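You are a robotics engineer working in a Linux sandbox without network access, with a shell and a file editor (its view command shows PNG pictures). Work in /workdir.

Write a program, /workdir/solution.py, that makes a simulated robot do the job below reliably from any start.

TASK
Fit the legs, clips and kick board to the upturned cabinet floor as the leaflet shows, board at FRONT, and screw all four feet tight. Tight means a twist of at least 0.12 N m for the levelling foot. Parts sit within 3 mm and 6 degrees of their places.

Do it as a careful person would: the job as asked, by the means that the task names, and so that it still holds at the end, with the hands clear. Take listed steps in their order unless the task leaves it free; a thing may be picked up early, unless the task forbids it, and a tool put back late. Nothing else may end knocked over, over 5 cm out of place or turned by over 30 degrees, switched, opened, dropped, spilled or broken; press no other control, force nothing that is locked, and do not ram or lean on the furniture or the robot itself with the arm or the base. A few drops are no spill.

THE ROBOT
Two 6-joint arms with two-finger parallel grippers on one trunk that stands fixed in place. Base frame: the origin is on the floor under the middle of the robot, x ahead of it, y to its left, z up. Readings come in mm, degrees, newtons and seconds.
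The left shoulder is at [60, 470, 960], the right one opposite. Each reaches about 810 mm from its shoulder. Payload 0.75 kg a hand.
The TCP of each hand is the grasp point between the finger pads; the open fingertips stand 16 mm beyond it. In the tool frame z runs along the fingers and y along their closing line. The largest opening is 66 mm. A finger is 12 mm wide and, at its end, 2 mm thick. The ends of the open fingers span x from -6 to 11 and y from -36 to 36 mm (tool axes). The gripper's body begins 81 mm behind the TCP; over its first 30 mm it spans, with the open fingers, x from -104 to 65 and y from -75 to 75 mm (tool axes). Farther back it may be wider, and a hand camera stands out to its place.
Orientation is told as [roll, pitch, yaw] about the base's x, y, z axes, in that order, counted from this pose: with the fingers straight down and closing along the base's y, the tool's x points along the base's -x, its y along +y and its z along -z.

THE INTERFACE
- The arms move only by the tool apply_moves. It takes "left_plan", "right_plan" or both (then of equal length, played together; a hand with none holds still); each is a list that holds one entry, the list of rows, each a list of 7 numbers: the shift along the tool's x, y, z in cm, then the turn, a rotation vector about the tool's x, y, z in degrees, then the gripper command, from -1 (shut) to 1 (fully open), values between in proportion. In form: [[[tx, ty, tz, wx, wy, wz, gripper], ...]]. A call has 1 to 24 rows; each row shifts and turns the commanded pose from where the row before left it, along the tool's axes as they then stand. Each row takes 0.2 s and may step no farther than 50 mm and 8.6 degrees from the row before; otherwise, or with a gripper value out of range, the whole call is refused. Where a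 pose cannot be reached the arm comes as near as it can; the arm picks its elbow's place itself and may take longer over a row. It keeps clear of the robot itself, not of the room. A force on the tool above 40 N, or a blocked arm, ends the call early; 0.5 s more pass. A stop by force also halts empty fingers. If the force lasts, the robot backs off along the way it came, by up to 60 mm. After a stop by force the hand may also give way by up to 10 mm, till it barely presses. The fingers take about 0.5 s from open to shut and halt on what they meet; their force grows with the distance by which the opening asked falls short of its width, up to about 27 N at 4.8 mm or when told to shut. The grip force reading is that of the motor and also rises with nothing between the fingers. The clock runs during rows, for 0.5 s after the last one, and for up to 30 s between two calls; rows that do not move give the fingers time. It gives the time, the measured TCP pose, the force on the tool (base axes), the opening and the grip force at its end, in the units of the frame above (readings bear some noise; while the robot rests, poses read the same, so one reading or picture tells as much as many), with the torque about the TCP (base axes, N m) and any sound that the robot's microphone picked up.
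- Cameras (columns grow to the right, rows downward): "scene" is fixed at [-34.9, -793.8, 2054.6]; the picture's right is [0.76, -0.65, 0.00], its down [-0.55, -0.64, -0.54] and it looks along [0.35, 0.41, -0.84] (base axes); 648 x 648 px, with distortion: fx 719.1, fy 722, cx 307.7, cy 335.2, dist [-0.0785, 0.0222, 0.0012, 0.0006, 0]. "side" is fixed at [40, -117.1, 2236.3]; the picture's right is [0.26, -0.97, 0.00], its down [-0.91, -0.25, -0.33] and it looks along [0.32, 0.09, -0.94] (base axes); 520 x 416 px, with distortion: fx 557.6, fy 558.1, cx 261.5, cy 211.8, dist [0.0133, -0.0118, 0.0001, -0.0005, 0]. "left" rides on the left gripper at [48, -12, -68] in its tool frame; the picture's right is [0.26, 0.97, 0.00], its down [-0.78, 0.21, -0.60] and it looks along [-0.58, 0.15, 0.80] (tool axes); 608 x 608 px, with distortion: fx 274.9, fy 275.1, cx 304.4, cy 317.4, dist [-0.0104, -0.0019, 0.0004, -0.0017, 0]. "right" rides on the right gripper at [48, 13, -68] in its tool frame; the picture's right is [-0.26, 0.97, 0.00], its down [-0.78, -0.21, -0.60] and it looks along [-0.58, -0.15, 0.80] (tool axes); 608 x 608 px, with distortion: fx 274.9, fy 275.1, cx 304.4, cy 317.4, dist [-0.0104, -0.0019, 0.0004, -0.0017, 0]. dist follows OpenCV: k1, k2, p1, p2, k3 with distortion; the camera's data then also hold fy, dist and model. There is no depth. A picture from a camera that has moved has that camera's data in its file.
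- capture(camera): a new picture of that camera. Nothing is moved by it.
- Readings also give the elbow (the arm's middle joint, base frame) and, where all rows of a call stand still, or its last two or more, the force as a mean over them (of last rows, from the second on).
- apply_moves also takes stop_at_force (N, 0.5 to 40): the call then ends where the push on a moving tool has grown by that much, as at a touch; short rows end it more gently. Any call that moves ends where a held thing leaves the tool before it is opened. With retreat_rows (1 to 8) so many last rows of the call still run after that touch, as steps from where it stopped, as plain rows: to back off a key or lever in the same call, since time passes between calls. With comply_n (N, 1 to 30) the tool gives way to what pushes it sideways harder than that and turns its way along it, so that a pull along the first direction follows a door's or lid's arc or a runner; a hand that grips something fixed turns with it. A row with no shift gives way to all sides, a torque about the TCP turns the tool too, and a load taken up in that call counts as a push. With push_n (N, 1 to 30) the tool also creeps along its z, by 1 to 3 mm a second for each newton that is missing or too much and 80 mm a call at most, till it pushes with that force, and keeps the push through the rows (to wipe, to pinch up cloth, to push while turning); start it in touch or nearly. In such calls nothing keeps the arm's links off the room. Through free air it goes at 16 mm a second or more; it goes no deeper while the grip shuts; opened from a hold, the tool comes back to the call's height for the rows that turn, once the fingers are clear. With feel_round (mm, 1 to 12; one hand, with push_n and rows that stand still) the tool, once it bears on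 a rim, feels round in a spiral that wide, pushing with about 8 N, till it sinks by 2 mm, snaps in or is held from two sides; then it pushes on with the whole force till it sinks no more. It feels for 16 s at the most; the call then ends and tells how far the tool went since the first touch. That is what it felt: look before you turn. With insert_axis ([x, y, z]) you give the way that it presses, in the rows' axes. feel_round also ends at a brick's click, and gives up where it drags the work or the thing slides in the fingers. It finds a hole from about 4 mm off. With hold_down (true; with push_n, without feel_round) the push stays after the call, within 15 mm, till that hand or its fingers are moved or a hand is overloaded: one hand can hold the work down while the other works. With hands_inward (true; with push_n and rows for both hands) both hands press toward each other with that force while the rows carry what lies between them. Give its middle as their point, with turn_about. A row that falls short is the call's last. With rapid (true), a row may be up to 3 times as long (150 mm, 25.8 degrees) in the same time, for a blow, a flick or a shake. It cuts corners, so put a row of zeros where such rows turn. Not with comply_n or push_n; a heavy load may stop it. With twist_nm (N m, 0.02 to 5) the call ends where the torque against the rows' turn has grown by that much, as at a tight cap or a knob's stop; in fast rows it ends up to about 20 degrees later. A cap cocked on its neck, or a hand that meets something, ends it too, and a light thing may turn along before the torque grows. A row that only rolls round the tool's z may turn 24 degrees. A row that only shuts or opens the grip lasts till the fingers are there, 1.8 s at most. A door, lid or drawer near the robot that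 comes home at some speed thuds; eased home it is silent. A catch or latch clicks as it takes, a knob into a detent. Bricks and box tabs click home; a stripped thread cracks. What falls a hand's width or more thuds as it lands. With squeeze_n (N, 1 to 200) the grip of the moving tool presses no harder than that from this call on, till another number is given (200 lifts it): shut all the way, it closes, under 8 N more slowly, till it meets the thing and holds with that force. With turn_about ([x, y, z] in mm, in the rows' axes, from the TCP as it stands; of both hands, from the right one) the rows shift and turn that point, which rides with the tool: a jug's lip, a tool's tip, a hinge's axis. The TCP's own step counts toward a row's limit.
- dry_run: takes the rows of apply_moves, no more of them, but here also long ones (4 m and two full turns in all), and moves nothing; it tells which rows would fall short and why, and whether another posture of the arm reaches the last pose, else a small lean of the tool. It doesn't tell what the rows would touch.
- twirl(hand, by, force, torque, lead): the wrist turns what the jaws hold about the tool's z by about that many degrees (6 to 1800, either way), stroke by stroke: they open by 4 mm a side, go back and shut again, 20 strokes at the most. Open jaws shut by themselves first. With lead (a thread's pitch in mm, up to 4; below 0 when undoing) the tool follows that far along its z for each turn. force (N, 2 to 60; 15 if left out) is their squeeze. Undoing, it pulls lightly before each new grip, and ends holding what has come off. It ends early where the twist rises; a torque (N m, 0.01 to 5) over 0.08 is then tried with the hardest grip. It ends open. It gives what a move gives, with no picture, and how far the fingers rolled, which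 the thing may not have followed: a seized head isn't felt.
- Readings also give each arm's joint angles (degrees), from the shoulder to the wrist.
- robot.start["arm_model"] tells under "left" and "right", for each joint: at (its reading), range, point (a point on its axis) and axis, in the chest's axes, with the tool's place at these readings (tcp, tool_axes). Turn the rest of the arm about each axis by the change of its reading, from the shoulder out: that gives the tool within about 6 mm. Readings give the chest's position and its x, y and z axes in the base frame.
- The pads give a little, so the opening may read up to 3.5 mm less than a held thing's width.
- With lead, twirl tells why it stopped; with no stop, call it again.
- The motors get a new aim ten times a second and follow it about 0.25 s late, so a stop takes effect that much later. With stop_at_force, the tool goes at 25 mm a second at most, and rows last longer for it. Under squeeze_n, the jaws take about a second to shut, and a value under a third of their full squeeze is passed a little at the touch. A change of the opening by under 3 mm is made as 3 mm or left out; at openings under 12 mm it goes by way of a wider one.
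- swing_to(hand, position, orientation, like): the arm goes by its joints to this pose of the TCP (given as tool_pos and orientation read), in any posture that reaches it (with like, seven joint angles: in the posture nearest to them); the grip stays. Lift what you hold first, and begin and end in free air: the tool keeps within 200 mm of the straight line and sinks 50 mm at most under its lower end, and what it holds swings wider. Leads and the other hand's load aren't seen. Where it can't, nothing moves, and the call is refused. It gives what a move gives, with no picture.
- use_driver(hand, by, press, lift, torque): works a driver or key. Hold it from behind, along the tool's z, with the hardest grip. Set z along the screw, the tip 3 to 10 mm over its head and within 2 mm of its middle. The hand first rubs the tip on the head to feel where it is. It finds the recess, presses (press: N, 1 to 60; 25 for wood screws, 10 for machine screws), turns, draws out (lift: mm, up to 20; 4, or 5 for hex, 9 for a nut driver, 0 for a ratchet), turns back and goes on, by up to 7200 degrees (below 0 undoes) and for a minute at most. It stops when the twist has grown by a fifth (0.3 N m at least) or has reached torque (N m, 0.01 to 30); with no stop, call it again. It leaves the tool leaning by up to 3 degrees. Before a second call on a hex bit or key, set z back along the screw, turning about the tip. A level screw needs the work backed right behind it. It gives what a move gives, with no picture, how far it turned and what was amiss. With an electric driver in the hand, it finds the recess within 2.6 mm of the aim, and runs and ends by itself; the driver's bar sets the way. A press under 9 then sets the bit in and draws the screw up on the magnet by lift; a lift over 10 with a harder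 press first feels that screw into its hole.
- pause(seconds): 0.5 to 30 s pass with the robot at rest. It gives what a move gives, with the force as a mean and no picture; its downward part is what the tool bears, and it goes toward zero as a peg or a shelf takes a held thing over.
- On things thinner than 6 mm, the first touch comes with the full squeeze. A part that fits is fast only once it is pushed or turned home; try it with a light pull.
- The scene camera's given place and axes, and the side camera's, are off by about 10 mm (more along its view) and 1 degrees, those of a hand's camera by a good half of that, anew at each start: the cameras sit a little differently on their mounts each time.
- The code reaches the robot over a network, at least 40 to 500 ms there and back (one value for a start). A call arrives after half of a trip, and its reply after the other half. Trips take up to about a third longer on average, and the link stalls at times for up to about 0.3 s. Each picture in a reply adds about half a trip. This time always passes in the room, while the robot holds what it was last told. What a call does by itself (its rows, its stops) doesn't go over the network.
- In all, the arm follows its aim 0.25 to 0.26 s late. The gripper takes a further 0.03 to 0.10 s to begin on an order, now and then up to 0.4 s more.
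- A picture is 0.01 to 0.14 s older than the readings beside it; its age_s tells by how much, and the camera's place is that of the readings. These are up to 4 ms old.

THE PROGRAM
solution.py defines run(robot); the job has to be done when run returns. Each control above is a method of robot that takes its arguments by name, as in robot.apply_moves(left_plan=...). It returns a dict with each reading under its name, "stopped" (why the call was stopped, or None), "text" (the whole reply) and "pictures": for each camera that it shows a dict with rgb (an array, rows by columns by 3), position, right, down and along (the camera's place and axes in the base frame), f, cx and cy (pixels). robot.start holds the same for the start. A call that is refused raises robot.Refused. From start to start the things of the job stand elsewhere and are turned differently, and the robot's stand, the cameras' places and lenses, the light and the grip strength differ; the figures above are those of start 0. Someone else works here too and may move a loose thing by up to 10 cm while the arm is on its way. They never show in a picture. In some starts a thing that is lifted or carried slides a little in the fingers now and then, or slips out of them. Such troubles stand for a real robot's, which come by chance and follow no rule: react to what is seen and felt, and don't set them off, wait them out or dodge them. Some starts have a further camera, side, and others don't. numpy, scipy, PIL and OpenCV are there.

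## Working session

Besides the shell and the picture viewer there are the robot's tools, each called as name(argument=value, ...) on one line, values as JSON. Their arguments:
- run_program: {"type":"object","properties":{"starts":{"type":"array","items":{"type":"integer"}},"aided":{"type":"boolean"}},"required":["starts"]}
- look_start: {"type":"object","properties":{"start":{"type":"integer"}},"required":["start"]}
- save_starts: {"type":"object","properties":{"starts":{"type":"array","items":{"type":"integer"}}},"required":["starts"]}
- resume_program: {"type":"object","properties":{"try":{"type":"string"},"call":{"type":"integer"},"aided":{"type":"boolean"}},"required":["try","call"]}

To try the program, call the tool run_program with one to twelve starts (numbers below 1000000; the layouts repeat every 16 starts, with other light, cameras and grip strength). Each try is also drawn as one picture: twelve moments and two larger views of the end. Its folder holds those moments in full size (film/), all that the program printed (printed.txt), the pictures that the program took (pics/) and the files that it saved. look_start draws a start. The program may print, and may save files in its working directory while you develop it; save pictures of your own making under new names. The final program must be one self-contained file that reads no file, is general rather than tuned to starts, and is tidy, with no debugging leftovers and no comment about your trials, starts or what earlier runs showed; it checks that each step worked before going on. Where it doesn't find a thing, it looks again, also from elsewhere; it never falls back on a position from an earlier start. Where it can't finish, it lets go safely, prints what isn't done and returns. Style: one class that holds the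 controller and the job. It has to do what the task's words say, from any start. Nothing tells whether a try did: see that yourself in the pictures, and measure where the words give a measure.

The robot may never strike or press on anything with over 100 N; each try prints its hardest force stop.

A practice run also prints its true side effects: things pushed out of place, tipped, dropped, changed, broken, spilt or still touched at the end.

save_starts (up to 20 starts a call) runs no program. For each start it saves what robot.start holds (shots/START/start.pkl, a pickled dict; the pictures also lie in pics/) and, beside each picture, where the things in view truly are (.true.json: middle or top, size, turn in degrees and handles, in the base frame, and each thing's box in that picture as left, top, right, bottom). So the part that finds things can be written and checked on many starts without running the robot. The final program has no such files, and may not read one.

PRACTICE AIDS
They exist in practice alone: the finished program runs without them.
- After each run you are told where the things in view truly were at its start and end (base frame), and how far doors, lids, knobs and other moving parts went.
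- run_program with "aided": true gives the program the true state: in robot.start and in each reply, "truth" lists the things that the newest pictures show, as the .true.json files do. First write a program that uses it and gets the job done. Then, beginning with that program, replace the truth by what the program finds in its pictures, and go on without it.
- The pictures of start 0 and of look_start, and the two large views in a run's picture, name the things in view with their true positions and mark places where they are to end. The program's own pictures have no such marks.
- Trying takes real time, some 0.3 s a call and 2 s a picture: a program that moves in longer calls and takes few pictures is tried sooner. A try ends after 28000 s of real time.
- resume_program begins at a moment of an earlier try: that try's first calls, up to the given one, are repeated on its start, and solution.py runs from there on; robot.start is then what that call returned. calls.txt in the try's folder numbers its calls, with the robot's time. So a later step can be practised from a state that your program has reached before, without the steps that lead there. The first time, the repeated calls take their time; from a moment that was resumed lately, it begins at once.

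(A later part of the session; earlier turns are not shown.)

```bash
cd /workdir && cat src/40_state* src/50_motion*
```

```text
# ---------------------------------------------------------------- the controller and the job

class Setback(Exception):
    """A step that didn't work out."""


# Spread of an arm's errors: shift of its base, offsets of its joints, their flex under gravity,
# a fixed twist of the tool, and a twist that changes from place to place.
LOCAL_SPREAD = np.array([1.0, 1.0, 1.0, 0.25, 0.25, 0.25])
ARM_SPREAD = np.r_[3, 3, 3, 1, 1.2, 1.5, 2, 2, 2, 0.7, 0.7, 1.5, 2, 2, 2, 1, 1, 1, LOCAL_SPREAD]

# How far one picture is trusted: the weight of an edge point, the least error that it leaves in
# a thing's pose, the fewest points that count and the least share of them that must fit.
EDGE_WEIGHT = 1.0
SHAPE_SPREAD = np.array([0.15, 0.15, 0.25, 0.15, 0.15, 0.15])
FEW_POINTS, POOR_FIT, GOOD_FIT = 20, 0.35, 0.68

# How many things of each kind there are, in the order in which they are looked for.
COUNTS = dict(panel=1, board=1, leg=4, foot=4, clip=2)

# By how much a thing may have moved, along level axes: unnoticed between two looks, when pushed,
# when it came to lean on something and when it sank in the fingers.
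AT_REST, PUSHED = (0.1, 0.1, 0, 0, 0, 0.05), (7, 7, 0, 0, 0, 4)
LEANING, SUNK = (6, 6, 5, 12, 12, 8), (0.1, 0.1, 7, 0.3, 0.3, 0.1)

# The same along the tool's axes: unnoticed in the fingers, and when it slid there.
HELD, SLID = (0.1, 0.02, 0.1, 0.05, 0.2, 0.05), (4, 0.2, 4, 0.5, 8, 0.5)

# How closely each part keeps to its place once it is in.
SEATED = dict(leg=(0.3, 0.3, 0.1, 0.3, 0.3, 1), clip=(0.6, 0.6, 0.1, 0.3, 0.3, 20),
              board=(3, 5, 0.1, 0.5, 0.1, 3), foot=(0.5, 0.5, 3, 0.5, 0.5, 1000))

# By how much a clip or the board may have moved while other parts were put in.
DISTURBED = dict(clip=(0.5, 0.5, 0.3, 0.5, 0.5, 5), board=(1.5, 1.5, 0.5, 0.3, 0.5, 0.5))

# Poses from which the left hand, and mirrored the right one, views the table: place, heading, tilt.
SURVEY = [((400, 170, 1020), -30, -5), ((470, 330, 990), -15, 5), ((520, 220, 970), -10, 25),
          ((420, 80, 980), 0, 20)]
SEARCH = SURVEY + [((x, y, 990), -10, 0) for y in (100, 230, 360, 490) for x in (380, 490, 570) if x - y < 450]

# Where a part is tried when it doesn't go in as seen: shifts (mm) and turns (degrees).
RETRIES = [(0, 0, 0), (0, 0, 0), (0, 0, 1), (0, 0, -1), (1, 0, 0), (-1, 0, 0), (0, 1, 0), (0, -1, 0)]

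# The squeezes (N) that run a foot down and that tighten it, at which the pads slip before the
# panel turns, and the twist (N m) that tells that it is tight.
RUNNING, TIGHTENING, TIGHT = 8, 11, 0.2


class Fitter:
    def __init__(self, robot):
        self.robot, self.reading = robot, robot.start
        self.covariance = np.zeros((0, 0))
        self.things, self.disproved, self.bare = [], [], np.zeros(GRID.shape[:2], np.uint8)
        self.lost_at = self.sought_at = np.array([500.0, 0.0])
        self.arms = [self.new_arm(side) for side in ('left', 'right')]
        self.steps = [Record(kind=kind, name=' '.join(socket + (kind,)), place=seat(kind, socket), thing=None,
                             done=False, failures=0, tried=[]) for kind, socket in ORDER]

    # ------------------------------------------------------------ what is known

    def new_slots(self, spread):
        start = len(self.covariance)
        self.covariance = np.pad(self.covariance, (0, len(spread)))
        self.covariance[start:, start:] = np.diag(np.square(spread))
        return slice(start, start + len(spread))

    def new_arm(self, side):
        start = self.robot.start
        shoulder = np.add(start['chest position'], start['arm_model'][side]['point'][1])
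        mount = inv(self.read_pose(side)) @ read_picture(start['pictures'][side]).told
        return Record(kind='arm', side=side, shoulder=shoulder, slots=self.new_slots(ARM_SPREAD),
                      errors=np.zeros(len(ARM_SPREAD)), q=inverse(shoulder, self.read_pose(side)),
                      told_mount=mount, mount=mount, command=None, opening=FULL_OPENING, held=None,
                      trim=np.zeros(6), outward=np.sign(shoulder[1]), parked=False)

    def new_thing(self, kind, T, spread, parent=None):
        """A thing at pose T on its parent: the room (None), the panel or an arm."""
        thing = Record(kind=kind, slots=self.new_slots(spread), parent=parent, local=T, fitted=False,
                       share=0.0, points=0, trust=0.0, doubt=0, votes=np.zeros(len(SPINS.get(kind, ()))))
        self.things.append(thing)
        return thing

    def forget(self, thing):
        self.lost_at = self.pose_of(thing)[:2, 3]
        self.things = [other for other in self.things if other is not thing]

    def snapshot(self):
        return (self.covariance.copy(), list(self.things),
                [(body, dict(vars(body))) for body in self.arms + self.things])

    def restore(self, snapshot):
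        self.covariance, self.things = snapshot[0].copy(), list(snapshot[1])
        for body, fields in snapshot[2]:
            vars(body).update(fields)

    def knows(self, thing):
        return any(thing is other for other in self.things)

    def all_of(self, kind):
        return [thing for thing in self.things if thing.kind == kind]

    @property
    def panel(self):
        return self.all_of('panel')[0]

    def read_pose(self, side):
        axes = Rotation.from_euler('xyz', self.reading[side + '_orientation'], degrees=True)
        return pose(self.reading[side + '_tool_pos'], axes.as_matrix() @ FINGERS_DOWN)

    def true_tool(self, arm, q, errors=None):
        e = arm.errors if errors is None else errors
        q = q + e[3:9]
        q[[1, 2, 4]] += e[9:12] * levers(arm.shoulder, q, 120)[[1, 2, 4]] / (0.5, 0.3, 0.08)
        return forward(arm.shoulder + e[:3], q) @ twist(e[12:18] + e[18:])

    def joints_for(self, arm, T):
        """The joint readings at which the tool truly has this pose."""
        q = inverse(arm.shoulder, T, REACH)
        for _ in range(3):
            q = inverse(arm.shoulder, T @ inv(self.true_tool(arm, q)) @ forward(arm.shoulder, q), REACH)
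        return q

    def pose_of(self, body):
        if body.kind == 'arm':
            return self.true_tool(body, body.q)
        return body.local if body.parent is None else self.pose_of(body.parent) @ body.local

    def errors_of(self, body):
        """The twist of a body in its own frame for each unit of the filter's state."""
        E = np.zeros((6, len(self.covariance)))
        if body.kind == 'arm':
            back = inv(self.pose_of(body))
            E[:, body.slots] = np.transpose([
                untwist(back @ self.true_tool(body, body.q, body.errors + step)) / 0.01
                for step in 0.01 * np.eye(len(body.errors))])
        else:
            E[:, body.slots] = np.eye(6)
            if body.parent is not None:
                E += adjoint(inv(body.local)) @ self.errors_of(body.parent)
        return E

    def errors_between(self, thing, other):
        """The same for a thing as it is seen from another body, or from the room."""
        if other is None:
            return self.errors_of(thing)
        return (self.errors_of(thing)
                - adjoint(inv(self.pose_of(thing)) @ self.pose_of(other)) @ self.errors_of(other))

    def nudge(self, change):
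        for arm in self.arms:
            arm.errors = arm.errors + change[arm.slots]
        for thing in self.things:
            thing.local = thing.local @ twist(change[thing.slots])

    def loosen(self, thing, spread, axes=None):
        """The thing may have moved by about this much, along level axes or the given ones."""
        T = self.pose_of(thing)
        turn = adjoint(inv(T) @ (upright(T[:3, 3], yaw_of(T)) if axes is None else axes))
        self.covariance[thing.slots, thing.slots] += turn @ np.diag(np.square(spread)) @ turn.T

    def reparent(self, thing, parent):
        change = np.eye(len(self.covariance))
        change[thing.slots] = self.errors_between(thing, parent)
        T = self.pose_of(thing)
        thing.parent, thing.local = parent, T if parent is None else inv(self.pose_of(parent)) @ T
        self.covariance = change @ self.covariance @ change.T

    def turn(self, thing, angle):
        """Takes the thing to be turned about its own axis by about this angle."""
        change, turn = np.eye(len(self.covariance)), upright((0, 0, 0), angle)
        change[thing.slots, thing.slots] = adjoint(inv(turn))
        thing.local, self.covariance = thing.local @ turn, change @ self.covariance @ change.T
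        thing.votes = np.roll(thing.votes, -round(angle / SPINS[thing.kind][1]))
        if thing.kind != 'board':
            self.loosen(thing, (0.3, 0.3, 0, 0, 0, 4), self.pose_of(thing))

    def constrain(self, thing, misses, spread):
        """Takes in that these functions of the thing's pose on its parent are about zero."""
        now = np.array(misses(thing.local))
        H = np.zeros((len(now), len(self.covariance)))
        H[:, thing.slots] = np.transpose([(misses(thing.local @ twist(step)) - now) / 0.01
                                          for step in 0.01 * np.eye(6)])
        P = self.covariance
        gain = P @ H.T @ np.linalg.inv(H @ P @ H.T + np.diag(np.square(spread)))
        self.covariance = P - gain @ H @ P
        self.nudge(-gain @ now)

    def lay(self, thing, T, spread=0.1):
        """Takes in that the thing rests at the height and tilt of this pose on its parent."""
        tilt = 0.002 if stands(T) else 0.03
        self.constrain(thing, lambda U: U[2] - T[2], (tilt, tilt, tilt, spread if stands(T) else 1.0))

    def moved_to(self, arm, read):
        """Takes in a new reading; the farther the arm went, the less of its local error stays."""
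        step = untwist(inv(forward(arm.shoulder, arm.q)) @ read)
        kept = np.exp(-np.linalg.norm(step[:3]) / 150 - np.linalg.norm(step[3:]) / 30 - 0.01)
        local = slice(arm.slots.stop - 6, arm.slots.stop)
        arm.q = inverse(arm.shoulder, read)
        arm.errors[-6:] *= kept
        self.covariance[local] *= kept
        self.covariance[:, local] *= kept
        self.covariance[local, local] += (1 - kept ** 2) * np.diag(LOCAL_SPREAD ** 2)

    # ------------------------------------------------------------ moving

    def note(self, arm, reply):
        self.reading = reply
        self.moved_to(arm, self.read_pose(arm.side))

    def width(self, arm):
        return self.reading[arm.side + '_width']

    def slack(self, arm, q, sense=0, push=0):
        """By how much the joints' aims must lead them: against sag, friction and a push down."""
        lever = levers(arm.shoulder, q, 120)
        lead = SAG * lever + (FRICTION + FRICTION_BY_LOAD * np.abs(lever)) * sense
        weight = PARTS[arm.held.kind].weight if arm.held else 0
        return lead + (push - weight) * levers(arm.shoulder, q) / STIFFNESS

    def command_for(self, arm, aim):
        T = forward(arm.shoulder, aim)
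        return pose(T[:3, 3] + arm.trim[:3], twist(arm.trim)[:3, :3] @ T[:3, :3])

    def take_over(self, arm, push=0):
        """Makes the commanded pose known by commanding the pose that the arm has."""
        T = self.command_for(arm, arm.q + self.slack(arm, arm.q, push=push))
        angles = Rotation.from_matrix(T[:3, :3] @ FINGERS_DOWN).as_euler('xyz', degrees=True)
        arm.command = T
        try:
            self.note(arm, self.robot.swing_to(hand=arm.side, position=T[:3, 3].tolist(),
                                               orientation=angles.tolist()))
        except self.robot.Refused:
            arm.command = self.read_pose(arm.side)

    def send(self, arm, steps, halts=0, **options):
        """Commands pairs of joint aims (None: as before) and finger opening; tells why, if the robot
        broke off. A stretched arm goes slowly, and goes on if its own friction reads as a force."""
        rows, owners, arm.parked = [], [], False
        for owner, (aim, opening) in enumerate(steps):
            start, goal = arm.command, arm.command if aim is None else self.command_for(arm, aim)
            step, pace = untwist(inv(start) @ goal), 49 if aim is None else np.interp(aim[2], (38, 62), (12, 49))
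            count = int(max(np.linalg.norm(step[:3]) / pace, np.linalg.norm(step[3:]) / 8.5)) + 1
            for k in range(1, count + 1):
                T = between(start, goal, k / count)
                row = untwist(inv(arm.command) @ T) / (10, 10, 10, 1, 1, 1)
                rows.append(row.tolist() + [float(2 * opening / FULL_OPENING - 1)])
                owners.append(owner)
                arm.command, arm.opening = T, opening
        for k in range(0, len(rows), 24):
            self.note(arm, self.robot.apply_moves(**{arm.side + '_plan': [rows[k:k + 24]]}, **options))
            stopped = self.reading['stopped'] or ''
            why = stopped or next((key for key in self.reading if 'out of reach' in key), '')
            if why:
                self.take_over(arm, 4 if 'torque grew' in stopped else 0)
            self.check_grip(arm)
            row = re.search(r'row (\d+)', stopped)
            if row and halts < 20 and ('left the tool' in stopped or 'force' in stopped and arm.q[2] < 58):
                return self.send(arm, steps[owners[max(k + int(row[1]) - 2, 0)]:], halts + 1, **options)
            if stopped and 'torque grew' not in stopped:
                raise Setback(stopped.split(';')[0])
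            if why:
                return why
        return ''

    def check_grip(self, arm):
        thing = arm.held
        if thing and self.width(arm) < PARTS[thing.kind].widths[0]:
            arm.held, thing.doubt = None, 1
            self.forget(thing)
            raise Setback(f'a {thing.kind} slipped out of the fingers')

    def aims(self, arm, path, push=0):
        """Aims that lead the joints along a path, and the way that each joint went last."""
        aims, start, sense = [], arm.q, np.zeros(6)
        for q in path:
            going = np.abs(q - start) > 0.04
            sense, start = np.where(going, np.sign(q - start), sense), np.where(going, q, start)
            aims.append(q + self.slack(arm, q, sense, push))
        return aims, sense

    def follow(self, arm, path, opening=None, push=0, **options):
        """Moves along joint positions and rests at the last; the fingers open first."""
        opening = arm.opening if opening is None else opening
        aims = [arm.q + self.slack(arm, arm.q)] * 3 * (opening > arm.opening) + self.aims(arm, path, push)[0]
        aims += [None, path[-1] + self.slack(arm, path[-1])]
        return self.send(arm, [(aim, opening) for aim in aims], **options)

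    def line(self, arm, start, goal, step=30):
        """Joint positions along a straight move of the tool."""
        move = untwist(inv(start) @ goal)
        count = int(max(np.linalg.norm(move[:3]) / step, np.linalg.norm(move[3:]) / 6)) + 1
        return [self.joints_for(arm, between(start, goal, k / count)) for k in range(1, count + 1)]

    def arc(self, arm, start, goal):
        """Joint positions along a move in which all joints turn evenly."""
        poses = [forward(arm.shoulder, q) for q in np.linspace(start, goal, 9)]
        steps = np.array([untwist(inv(A) @ B) for A, B in zip(poses, poses[1:])])
        longest = 8 * np.linalg.norm(steps.reshape(-1, 2, 3), axis=2).max(0)
        count = int(max(*longest / (40, 7), np.abs(goal - start).max() / 12)) + 1
        return list(np.linspace(start, goal, count + 1)[1:])

    def relax(self, arm):
        """Takes the push off whatever the hand touches."""
        self.send(arm, [(arm.q + self.slack(arm, arm.q), arm.opening), (None, arm.opening)])

    def set_fingers(self, arm, opening, rows=3, **options):
        self.send(arm, [(None, opening)] * rows, **options)

    def check_reach(self, arm, T):
        if np.linalg.norm(self.true_tool(arm, self.joints_for(arm, T))[:3, 3] - T[:3, 3]) > 3:
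            raise Setback('the hand cannot reach the place')

    def shift(self, arm, T, step=30, **options):
        return self.follow(arm, self.line(arm, self.pose_of(arm), T, step), **options)

    def miss(self, arm, T):
        """How far the tool is from a pose: sideways, upward and in angle."""
        now = self.pose_of(arm)
        return (np.linalg.norm(now[:2, 3] - T[:2, 3]), now[2, 3] - T[2, 3],
                np.linalg.norm(untwist(inv(now) @ T)[3:]))

    def dip(self, arm, start, T):
        """Joint positions that come down to a pose in the same way each time."""
        outward = unit((T[:3, 3] - arm.shoulder) * (1, 1, 0))
        above = pose(2.5 * np.cross((0, 0, 1), outward) + (0, 0, 7)) @ T
        there = self.line(arm, start, above, 10)
        return there + there[-1:] + self.line(arm, above, T, 4)

    def trim(self, arm, T):
        """Shifts the arm's commands by half of what the tool still lacks to a pose."""
        now = self.pose_of(arm)
        lack = np.r_[T[:3, 3] - now[:3, 3], untwist(T @ inv(now))[3:]]
        limit = np.array([6, 6, 6, 1.5, 1.5, 1.5])
        arm.trim = np.clip(arm.trim + 0.5 * np.clip(lack, -limit / 2, limit / 2), -limit, limit)

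    def settle(self, arm, T, sideways=0.8, upward=2.0, angle=1.0):
        """Brings the soft joints truly to a pose: the same dip misses it alike each time."""
        self.check_reach(arm, T)
        for k, ease in enumerate((1, 1, 1, 1, 1.5, 2, 2.5, 3, 3.5)):
            if k > 1:
                self.trim(arm, T)
            if k:
                self.follow(arm, self.dip(arm, self.pose_of(arm), T))
            log('   settle', np.array(self.miss(arm, T)), arm.trim)
            if (np.abs(self.miss(arm, T)) < np.multiply((sideways, upward, angle), ease)).all():
                return
        raise Setback('the hand is held up')

    def guide(self, arm, T):
        """Brings the tool nearer to a pose without lifting it."""
        for _ in range(4):
            self.shift(arm, T, 4)
            if self.miss(arm, T)[0] < 1:
                return
            self.trim(arm, T)

    def sink(self, arm, T):
        """Goes down to a pose in stages, so that anything in the way is met gently."""
        height = self.miss(arm, T)[1]
        for left in np.linspace(height, 0, int(abs(height) / 24) + 2)[1:]:
            self.shift(arm, raised(T, left), 10)
            if self.miss(arm, T)[1] > left + 6:
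                self.shift(arm, raised(T, left), 10)
            if self.miss(arm, T)[1] > left + 6:
                raise Setback('something is in the way of the hand')

    def rise(self, arm, height):
        self.shift(arm, raised(self.pose_of(arm), height), 10)

    def press(self, arm, T, force):
        """Sinks to a pose and pushes there with about this force; gives the height that is left."""
        path = self.line(arm, self.pose_of(arm), T, 4)
        aims, sense = self.aims(arm, path)
        pushes = np.linspace(0, force, int(force / 3) + 2)[1:].tolist() + [force] * 2
        aims += [path[-1] + self.slack(arm, path[-1], sense, push) for push in pushes]
        self.send(arm, [(aim, arm.opening) for aim in aims])
        log('   pressed', np.array(self.miss(arm, T)), self.reading[arm.side + '_force'])
        return self.miss(arm, T)[1]
```

```bash
cd /workdir && cat src/60_seeing*
```

```text
    # ------------------------------------------------------------ seeing

    def capture(self, arm):
        view = read_picture(self.robot.capture(camera=arm.side)['pictures'][arm.side])
        view.read, view.opening = view.told @ inv(arm.told_mount), self.width(arm)
        return view

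    def camera(self, arm):
        return self.pose_of(arm) @ arm.mount

    def scene(self, arm, things=None):
        back = inv(self.camera(arm))
        return [(thing.kind, back @ self.pose_of(thing)) for thing in (self.things if things is None else things)]

    def outline(self, arm, view, thing):
        """The thing's pose in the camera and its visible edges."""
        others = [other for other in self.things if other is not thing and (other.fitted or not other.doubt)]
        scene = self.scene(arm, [thing] + others) + [('table', inv(self.camera(arm)) @ pose((0, 0, TABLE_Z)))]
        return scene[0][1], contour(view, scene, 0)

    def correct(self, arm, view, chosen):
        """Moves all poses until the outlines of the chosen things fit, and notes how well they do."""
        size = len(self.covariance)
        change, spread, visible = np.zeros(size), self.covariance, []
        for thing in chosen:
            T, outline = self.outline(arm, view, thing)
            thing.points = 0
            if len(outline.points) < FEW_POINTS:
                continue
            J, E = twist_rows(edge_rows(view, T, outline, 1), T), self.errors_between(thing, arm)
            visible.append(Record(thing=thing, errors=E))
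            S = E @ spread @ E.T
            if np.mean((J @ S * J).sum(1)) > 1.5 ** 2:
                step, support = align(view, T, outline, 2 * S)
                if support > 0.25:
                    A = 30 * J.T @ J / len(J)
                    gain = spread @ E.T @ np.linalg.solve(np.eye(6) + A @ S, A)
                    self.nudge(gain @ step)
                    change, spread = change + gain @ step, spread - gain @ E @ spread
        for k, reach in enumerate((4, 4, 3, 2.5, 2.5, 2.5)):
            information, pull = np.zeros((size, size)), np.zeros(size)
            for item, (_, T) in zip(visible, self.scene(arm, [item.thing for item in visible])):
                if k % 3 == 0:
                    item.outline, item.thing.points = self.outline(arm, view, item.thing)[1], 0
                if len(item.outline.points) >= FEW_POINTS:
                    rows, E = edge_rows(view, T, item.outline, reach), item.errors
                    J = twist_rows(rows, T)
                    weighted = J.T * rows.weight * EDGE_WEIGHT
                    limit = np.linalg.inv(np.eye(6) + weighted @ J * SHAPE_SPREAD ** 2)
                    information += E.T @ limit @ weighted @ J @ E
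                    pull -= E.T @ limit @ weighted @ rows.miss
                    item.thing.share, item.thing.points = rows.fits.mean(), len(J)
            spread = np.linalg.solve(np.eye(size) + self.covariance @ information, self.covariance)
            step = spread @ (pull + information @ change) - change
            self.nudge(step)
            change += step
        self.covariance = (spread + spread.T) / 2

    def fit(self, arm, view):
        """Corrects the filter by a picture, leaving out the things that don't fit it."""
        before, chosen, poor = self.snapshot(), self.things, []
        while True:
            self.correct(arm, view, chosen)
            worse = [(thing, thing.share, thing.points) for thing in chosen if self.missed(thing)]
            if not worse:
                return
            chosen, poor = [thing for thing in chosen if self.seen(thing)], poor + worse
            self.restore(before)
            for thing in self.things:
                thing.points = 0
            for thing, share, points in poor:
                thing.share, thing.points = share, points

    def seen(self, thing):
        return thing.points > 0 and thing.share >= POOR_FIT

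    def missed(self, thing):
        return thing.points > 0 and thing.share < POOR_FIT

    def merit(self, arm, view, thing):
        """Edge points that fit count for a pose, and those that don't count against it."""
        T, outline = self.outline(arm, view, thing)
        return (edge_rows(view, T, outline, 2.5).fits - 0.6).sum() if len(outline.points) else 0.0

    def best_turn(self, arm, view, thing):
        """Adds up, look by look, how well a part's edges fit at each turn about its own axis;
        gives the turn at which they fit clearly better, else 0."""
        start, angles, votes = thing.local, SPINS[thing.kind], thing.votes
        for k, angle in enumerate(angles):
            thing.local = start @ upright((0, 0, 0), angle)
            votes[k] += self.merit(arm, view, thing)
        thing.local = start
        votes[:] = np.maximum(votes - votes.max(), -15)
        return wrapped(angles[np.argmax(votes)], PARTS[thing.kind].period) if votes[0] < -2 else 0

    def floor(self):
        """The height of the table or the panel at each cell of the grid."""
        height = np.full(GRID.shape[:2], TABLE_Z)
        for panel in self.all_of('panel'):
            local = apply(inv(self.pose_of(panel)), np.dstack([GRID, height]))
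            height[(np.abs(local[..., :2]) < BOUNDS['panel'].high[:2]).all(2)] += PANEL_TOP
        return height

    def try_seed(self, arm, view, kind, T):
        """Adds a thing near pose T if its outline fits the picture there; a first board has a rest."""
        before, board, fallen = self.snapshot(), kind == 'board', self.may_have_fallen(kind, T[:2, 3])
        thing = self.new_thing(kind, inv(self.pose_of(arm)) @ T, (3, 7 if board else 3, 3, 5, 5, 4), arm)
        self.loosen(thing, (0, 0, 25, 0, 0, 0), facing(T[:3, 3], self.camera(arm)[:3, 3]))
        self.loosen(thing, np.multiply((3, 3, 0, 0, 0, 8), not stands(T)))
        self.reparent(thing, None)
        self.lay(thing, T, 6 if board else 0.05)
        new = [thing]
        if board and not self.all_of('rest'):
            new.append(self.new_thing('rest', pose((0, 0, -REST_HEIGHT)), (1, 2, 0.1, 0, 0, 0.5), thing))
            self.reparent(new[1], None)
            self.constrain(new[1], lambda U: [U[2, 3] - TABLE_Z], [0.1])
        prior = self.snapshot()
        self.correct(arm, view, new)
        turn = kind in SPINS and thing.points and thing.share > 0.25 and self.best_turn(arm, view, thing)
        if turn:
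            turn += yaw_of(inv(T) @ thing.local)
            self.restore(prior)
            self.turn(thing, turn)
            self.correct(arm, view, new)
        for _ in range(2 * (fallen and thing.share > 0.3)):
            flat, merit = self.snapshot(), self.merit(arm, view, thing)
            self.loosen(thing, LEANING)
            self.correct(arm, view, [thing])
            if self.merit(arm, view, thing) < merit + 0.15 * max(thing.points, 60):
                self.restore(flat)
                break
        log('    seed', kind, T[:2, 3], thing.share, thing.points)
        found = self.pose_of(thing)
        needed = GOOD_FIT + 0.1 * sum(np.linalg.norm(found[:3, 3] - other[:3, 3]) < 20
                                      and found[:3, 2] @ other[:3, 2] > 0.8 for other in self.disproved)
        if thing.points >= 50 and thing.share > needed and (kind != 'foot' or self.like_foot(arm, view, thing)):
            thing.trust = thing.share
            return thing
        self.restore(before)

    def rating(self, arm, view, kind, T):
        """How well such a thing would fit the picture near pose T."""
        before = self.snapshot()
        thing = self.may_stand(kind, T) and self.try_seed(arm, view, kind, T)
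        self.restore(before)
        return (thing.share - 0.6) * thing.points if thing else 0

    def like_foot(self, arm, view, foot):
        """A foot's top is plain, but for the hollow that shows when it stands on its head."""
        T = self.pose_of(foot)
        top = np.vstack([ring(radius, [FOOT_HEIGHT * stands(T)], radius // 2 + 3) for radius in (3, 10, 17)])
        return abs(T[2, 2]) < 0.7 or is_plain(view, apply(inv(self.camera(arm)) @ T, top)) == stands(T)

    def map_table(self, view, camera):
        """Notes where the table shows; gives how much each pixel looks like each material."""
        likeness = likenesses(view, camera)
        self.bare |= on_grid(view, camera, likeness['table'], TABLE_Z, 0) > 0.7
        return likeness

    def find(self, arm, view, kinds):
        """Looks for more things of these kinds; each takes the place of one that was missed."""
        likeness = self.map_table(view, self.camera(arm))
        for kind in kinds:
            poses = list(self.candidates(arm, view, likeness, kind))
            if not all(map(stands, poses)):
                poses.sort(key=lambda T: -self.rating(arm, view, kind, T))
            for T in poses:
                if sum(thing.doubt == 0 for thing in self.all_of(kind)) >= COUNTS[kind] + (COUNTS[kind] > 1):
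                    break
                thing = self.may_stand(kind, T) and self.try_seed(arm, view, kind, T)
                if thing:
                    self.welcome(thing)

    def suggested(self, arm, view, likeness, kind, stance):
        """The poses in this stance at which the colours suggest one more such thing."""
        known = [thing for thing in self.things if thing.doubt == 0 and (thing.kind != 'panel' or kind == 'board')]
        leaflets = [('leaflet', T @ LEAFLET) for _, T in self.scene(arm, self.all_of('panel'))]
        mask = covered(view, self.scene(arm, known) + leaflets) & (kind != 'panel')
        masked = {material: np.where(mask, UNSEEN, image) for material, image in likeness.items()}
        floor = np.full(GRID.shape[:2], TABLE_Z) if kind in ('panel', 'board') else self.floor()
        return seeds(view, self.camera(arm), masked, kind, floor, stance)[:COUNTS[kind] + 2]

    def candidates(self, arm, view, likeness, kind):
        """Poses at which to try such a thing: standing, and after a setback also at its empty seats
        and fallen near where one was lost."""
        for T in self.suggested(arm, view, likeness, kind, np.eye(4)):
            yield raised(T, REST_HEIGHT * (kind == 'board'))
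        for step in self.steps:
            if step.failures and step.kind == kind and step.thing is None and self.all_of('panel'):
                yield self.pose_of(self.panel) @ step.place
        for stance in FALLEN[kind].poses if kind in FALLEN and self.may_have_fallen(kind, self.lost_at) else ():
            for T in self.suggested(arm, view, likeness, kind, stance):
                if self.may_have_fallen(kind, T[:2, 3]):
                    yield T
                    yield T @ inv(stance) @ upright((0, 0, 0), 180) @ stance

    def may_have_fallen(self, kind, place):
        return (kind in PARTS and kind in self.lacking() and any(step.failures for step in self.steps)
                and np.linalg.norm(place - self.lost_at) < 400)

    def may_stand(self, kind, T):
        """Whether a thing can be there: not inside another one, and over the table, whose far
        part may be lost in glare."""
        middle = apply(T, [(0, 0, 30 if T[2, 3] > TABLE_Z + PANEL_TOP + 2 and stands(T) else 12)])
        inside = [gaps(thing.kind, self.pose_of(thing), middle)[0] < 8 for thing in self.things
                  if thing.doubt == 0 and thing.kind != 'rest' and (thing.kind == kind or not thing.fitted)]
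        margin = max(cv2.pointPolygonTest(self.table(), (middle[0, 0] - back, middle[0, 1]), True) for back in (0, 150))
        return kind == 'panel' or (margin > -10 or kind == 'clip') and not any(inside)

    def welcome(self, thing):
        """Lets a newly found thing replace the nearest one of its kind that was missed."""
        T = self.pose_of(thing)
        rivals = sorted(((np.linalg.norm(self.pose_of(other)[:2, 3] - T[:2, 3]), k, other)
                         for k, other in enumerate(self.all_of(thing.kind)) if other.doubt and not other.fitted))
        if rivals and (rivals[0][0] < 30 or len(self.all_of(thing.kind)) > COUNTS[thing.kind]):
            for child in self.things:
                if child.parent is rivals[0][2]:
                    child.parent = thing
            self.forget(rivals[0][2])

    def reconsider(self, arm, view, prior, thing, gain, change):
        """Fits the picture anew after a change to the prior, which stays if the thing gains that much."""
        unchanged, merit = self.snapshot(), self.merit(arm, view, thing)
        self.restore(prior)
        change()
        changed = self.snapshot()
        self.fit(arm, view)
        log('    again', thing.kind, gain, merit, self.merit(arm, view, thing), thing.share)
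        if self.seen(thing) and thing.share > 0.55 and self.merit(arm, view, thing) > merit + gain:
            return changed
        self.restore(unchanged)
        return prior

    def possible_moves(self, arm, thing):
        """How the thing may have moved, each after the share of fitting points below which that is
        tried and the share that it must gain."""
        if thing is arm.held:
            return [(0.85, 0.1, SUNK), (0.55, 0.3, SLID, self.pose_of(arm))]
        knocked = thing.kind in PARTS and any(step.failures for step in self.steps)
        return [(GOOD_FIT, 0.15, PUSHED)] + [(0.55, 0.3, LEANING)] * knocked

    def study(self, arm, view, search=()):
        """Takes in a picture: follows the things that moved a little and looks for those that are gone."""
        self.moved_to(arm, view.read)
        hide_fingers(view, arm.mount, view.opening)
        loose = [thing for thing in self.things if not thing.fitted]
        for thing in loose:
            self.loosen(thing, *((HELD, self.pose_of(arm)) if thing is arm.held else (AT_REST,)))
        prior = self.snapshot()
        self.fit(arm, view)
        for thing in loose:
            sure = thing.kind != 'leg' and thing is arm.held or thing.kind == 'clip' and thing.share > 0.85
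            if thing.kind in SPINS and thing.points and not sure:
                turn = self.best_turn(arm, view, thing)
                if turn:
                    prior = self.reconsider(arm, view, prior, thing, -1, lambda: self.turn(thing, turn))
            for share, gain, *move in self.possible_moves(arm, thing):
                if thing.points >= 30 and thing.share < share:
                    prior = self.reconsider(arm, view, prior, thing, gain * max(thing.points, 45),
                                            lambda: self.loosen(thing, *move))
        for thing in self.things:
            if self.seen(thing):
                thing.doubt = 0
                thing.trust += min(thing.points / 200, 0.4) * (thing.share - thing.trust)
            elif thing.points >= 40 and np.linalg.norm(self.scene(arm, [thing])[0][1][:3, 3]) < 330:
                thing.doubt, self.lost_at = thing.doubt + 1, self.pose_of(thing)[:2, 3]
        gone = {thing.kind for thing in loose if thing.doubt and thing.points and thing is not arm.held}
        kinds = [kind for kind in COUNTS if kind in gone or kind in search]
        if kinds:
            self.find(arm, view, kinds)
        for thing in loose:
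            if thing.doubt > 3 and thing.kind in PARTS and thing is not arm.held:
                self.forget(thing)
        view.slopes.clear()

    def look(self, arm, search=(), at_panel=False):
        """Takes in a new picture. No plan holds if the panel has moved far, or is missed where it matters."""
        before = apply(self.pose_of(self.panel), HULLS['panel'])
        self.study(arm, self.capture(arm), search)
        moved = np.abs(apply(self.pose_of(self.panel), HULLS['panel']) - before).max()
        if moved > 15 or at_panel and self.panel.doubt:
            raise Setback('the panel is not where it was')
```

```bash
cd /workdir && cat src/70_planning*
```

```text
    # ------------------------------------------------------------ planning

    def obstacles(self, without=None):
        return ([(thing.kind, self.pose_of(thing)) for thing in self.things if thing is not without]
                + [('table', pose((0, 0, TABLE_Z)))]
                + [('leaflet', self.pose_of(panel) @ LEAFLET) for panel in self.all_of('panel')])

    def room(self, arm, tools, opening, obstacles, load=()):
        """The gaps that the hand and the points of its load leave to each obstacle at each pose."""
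        points = np.vstack([hand_points(opening), np.reshape(load, (-1, 3))])
        cloud = (points @ tools[:, :3, :3].transpose(0, 2, 1) + tools[:, None, :3, 3]).reshape(-1, 3)
        return np.array([gaps(kind, T, cloud).reshape(len(tools), -1).min(1) for kind, T in obstacles])

    def strain(self, arm, tools, tilt):
        """A cost for each tool pose: of nearing the joints' limits, of a twisted wrist, of another tilt."""
        e, fingers = arm.errors, tools[:, :3, 2]
        q = inverse(arm.shoulder + e[:3], tools @ inv(twist(e[12:18]))) - e[3:9] - (0, e[9], e[10], 0, 0, 0)
        spare = np.minimum(q - JOINT_LOW, JOINT_HIGH - q) / JOINT_EASE
        outward = unit((tools[:, :3, 3] - HAND * fingers - arm.shoulder) * (1, 1, 0))
        twisted = np.degrees(np.arccos((np.cross(tools[:, :3, 1], (0, 0, 1)) * outward).sum(1).clip(-1, 1)))
        tilted = np.degrees(np.arccos(-fingers[:, 2].clip(-1, 1)))
        cost = (5 * np.exp(-spare.clip(-1)).sum(1) + (twisted / 50) ** 2 + ((tilted - tilt) / 20) ** 2
                + (tools[:, 2, 1] / 0.15) ** 2)
        return np.where((spare.min(1) > -0.5) & (twisted < 150), cost, np.inf)

    def grips_of(self, thing):
        return (PARTS if stands(self.pose_of(thing)) else FALLEN)[thing.kind].grips

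    def grip_costs(self, arm, thing, T, rough=False):
        """The cost of each grip on the thing at pose T; a rough one leaves the surroundings out."""
        part, own = PARTS[thing.kind], self.grips_of(thing)
        tools = T @ own.poses
        cost = np.full(tools.shape[:2], np.inf)
        usable = (tools[..., 2, 2] < -0.4) & (np.abs(tools[..., 2, 1]) < 0.45)
        cost[usable] = self.strain(arm, tools[usable], part.tilt)
        usable = cost < 20
        if usable.any() and not rough:
            room = self.room(arm, tools[usable], part.opening, self.obstacles(thing))
            around = self.room(arm, tools[usable], part.opening, [(thing.kind, T)])[0]
            cost[usable] += np.where((room.min(0) > 3) & (around > 3), crowding(room), np.inf)
        return np.where(usable, cost + own.cost, np.inf)

    def family_costs(self, thing, T, rough=False):
        """For both arms, the least cost among grips that differ only by a turn that doesn't matter."""
        costs = np.array([self.grip_costs(arm, thing, T, rough) for arm in self.arms])
        if not stands(T):
            costs[:] = costs.min(1, keepdims=True)
        return costs.reshape(2, 360 // PARTS[thing.kind].period, -1).min(1)

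    def table(self):
        """The outline of the table as far as it was seen bare."""
        bare = cv2.morphologyEx(self.bare, cv2.MORPH_OPEN, np.ones((7, 7), np.uint8))
        count, labels = cv2.connectedComponents(cv2.dilate(bare, np.ones((9, 9), np.uint8)))
        widest = np.argmax(np.bincount(labels[bare > 0], minlength=count))
        corners = [apply(self.pose_of(panel), HULLS['panel'])[:, :2] for panel in self.all_of('panel')]
        points = np.vstack([GRID[(labels == widest) & (bare > 0)], GRID[83, 233], *corners])
        return cv2.convexHull(points.astype(np.float32))

    def spots(self, thing):
        """Poses on the panel and on the table at which the thing would stand firmly, or lie if it isn't upright."""
        panel, table, here = self.pose_of(self.panel), self.table(), self.pose_of(thing)
        base = dict(board=block([0], (-50, 50), [0]), clip=block((0, -20), [0], [0])).get(thing.kind, np.zeros((1, 3)))
        stances = [(np.eye(4), PARTS[thing.kind].yaws, 20, base)]
        if not stands(here):
            stances += [(stance, range(0, 360, 360 if on_end(stance) else 30), 40, block((-30, 30), [0], [0]))
                        for stance in FALLEN[thing.kind].poses]
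        elif PARTS[thing.kind].period == 360:
            stances.append((np.eye(4), [yaw_of(inv(panel) @ here)], 20, base))
        for stance, yaws, pace, base in stances:
            for spot in (upright(p, yaw) for p in block(range(-205, 120, pace), range(-340, 341, pace), [0])
                         for yaw in yaws):
                if (np.abs(apply(spot, base)) <= (118 if thing.kind == 'board' else 108, 125, 0)).all():
                    yield panel @ raised(spot, PANEL_TOP) @ stance
                elif all(cv2.pointPolygonTest(table, p[:2].tolist(), True) > 30 for p in apply(panel @ spot, base)):
                    yield panel @ spot @ stance

    def is_free(self, thing, T, reserved=()):
        hull = apply(T, HULLS[thing.kind])
        hull[:, 2] = hull[:, 2].clip(hull[:, 2].min() + 8)
        return all(gaps(kind, other, hull).min() > 6 for kind, other in self.obstacles(thing) + list(reserved))

    def plan_route(self, thing, goal, tried=()):
        """The first carry on the thing's best way to the goal, which may lead over spots between;
        holds that were tried at the goal before are less welcome."""
        places, own = [self.pose_of(thing), goal], self.grips_of(thing)
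        costs = np.array([self.family_costs(thing, T) for T in places])
        costs[1] += np.resize([8.0 * blind + 2 * tried.count(k) for k, blind in enumerate(own.blind)], costs.shape[2])
        if costs[0].min() < np.inf and costs.sum(0).min() >= DETOUR + 2 * costs.min((1, 2)).sum():
            places += self.spots(thing)
            costs = np.array(list(costs) + [self.family_costs(thing, T, True) + 1.5 for T in places[2:]])
        costs, checked = costs.reshape(len(places), -1), {0, 1}
        while True:
            cost, choice, route = cheapest_route(costs)
            if cost == np.inf:
                return Record(cost=cost)
            if checked.issuperset(route):
                break
            k = next(k for k in route if k not in checked)
            costs[k] = self.family_costs(thing, places[k]).ravel() if self.is_free(thing, places[k]) else np.inf
            checked.add(k)
        side, family = divmod(choice, costs.shape[1] // 2)
        families = costs.shape[1] // 2 if stands(places[0]) else len(own.cost)
        alike = self.grip_costs(self.arms[side], thing, places[0]).reshape(-1, families)[:, family % families]
        grip = own.poses.reshape(-1, families, 4, 4)[np.argmin(alike), family % families]
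        return Record(cost=cost, arm=self.arms[side], grip=grip, hold=family % len(own.cost),
                      spot=places[route[0]] if route else None)

    def hold_costs(self, arm, places):
        """The cost of bringing the thing in the hand to each of these poses."""
        part, tools = PARTS[arm.held.kind], np.array(places) @ inv(arm.held.local)
        cost = self.strain(arm, tools, np.degrees(np.arccos(-tools[:, 2, 2].clip(-1, 1))))
        usable = cost < 30
        if usable.any():
            room = self.room(arm, tools[usable], part.opening, self.obstacles(arm.held))
            cost[usable] += np.where(room.min(0) > 1, crowding(room), np.inf)
        return np.where(cost < 30, cost, np.inf)

    def best_like(self, arm, place):
        """Of the poses on the panel that are as good as this one, the best for the thing in the hand,
        and its cost; on its side, the thing is to lie between level fingers."""
        closing = np.degrees(np.arctan2(*arm.held.local[1, :2]))
        turns = range(0, 360, PARTS[arm.held.kind].period) if on_end(place) else (closing, closing + 180)
        alike = np.array([place @ upright((0, 0, 0), turn) for turn in turns])
        cost = self.hold_costs(arm, self.pose_of(self.panel) @ alike)
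        return alike[np.argmin(cost)], cost.min()

    def plan_view(self, point, things):
        """The arm and its pose from which most is seen of these things around a point."""
        best, view = Record(cost=np.inf), read_picture(self.robot.start['pictures']['left'])
        hide_fingers(view, self.arms[0].mount, FULL_OPENING)
        for arm in self.arms:
            bearing = np.degrees(np.arctan2(*(point - arm.shoulder)[1::-1]))
            tools = np.array([hand_pose(point, bearing + turn, tilt) @ pose((-12, 0, -distance))
                              for turn in (-60, -30, 0, 30, 60) for tilt in (0, 15, 30, 45) for distance in (75, 115)])
            room = self.room(arm, tools, FULL_OPENING, self.obstacles())
            costs = np.where(room.min(0) > 12, self.strain(arm, tools, 20), np.inf) + arm.parked
            for cost, tool in zip(costs[costs < 6], tools[costs < 6]):
                back = inv(tool @ arm.mount)
                scene = [(thing.kind, back @ self.pose_of(thing)) for thing in things + self.things]
                cost += sum(400 / (10 + len(contour(view, scene, i).points)) for i in range(len(things)))
                if cost < best.cost:
                    best = Record(cost=cost, arm=arm, tool=tool)
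        return best

    def plan_strokes(self, foot):
        """The arm, its grip on the foot and the widest good range of headings for turning it."""
        axis = upright(apply(self.pose_of(self.panel), (*foot.local[:2, 3], FOOT_END)))
        best = Record(cost=np.inf)
        for arm in self.arms:
            costs = self.grip_costs(arm, foot, axis)
            for span in range(2, 15):
                windows = np.array([np.roll(costs, k, 0) for k in range(span + 1)])
                total = (windows.max(0) + windows.mean(0)) / 2 + 45 / span
                first, variant = np.unravel_index(np.argmin(total), total.shape)
                if total[first, variant] < best.cost:
                    best = Record(cost=total[first, variant], arm=arm, first=10 * first, span=10 * span,
                                  grip=PARTS['foot'].grips.poses[0, variant])
        return best

    def travel(self, arm, goal, opening=None):
        """Goes up, across at the lowest height that clears everything, and down to the goal."""
        start, obstacles = self.pose_of(arm), self.obstacles(arm.held)
        load = apply(arm.held.local, HULLS[arm.held.kind]) if arm.held else ()
        for height in np.arange(min(start[2, 3], goal[2, 3]), TABLE_Z + 330, 15).tolist() + [TABLE_Z + 330]:
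            up, over = (raised(T, max(0, height - T[2, 3])) for T in (start, goal))
            corner = self.joints_for(arm, up)
            across = self.arc(arm, corner, self.joints_for(arm, over))
            tools = np.array([self.true_tool(arm, q) for q in [corner] + across])
            if self.room(arm, tools, FULL_OPENING, obstacles, load).min() > 22:
                break
        rise = self.line(arm, start, up) + [corner] if up[2, 3] > start[2, 3] else []
        sink = [across[-1]] + self.line(arm, over, goal) if over[2, 3] > goal[2, 3] else []
        arm.trim = np.zeros(6)
        self.follow(arm, rise + across + sink, opening)
```

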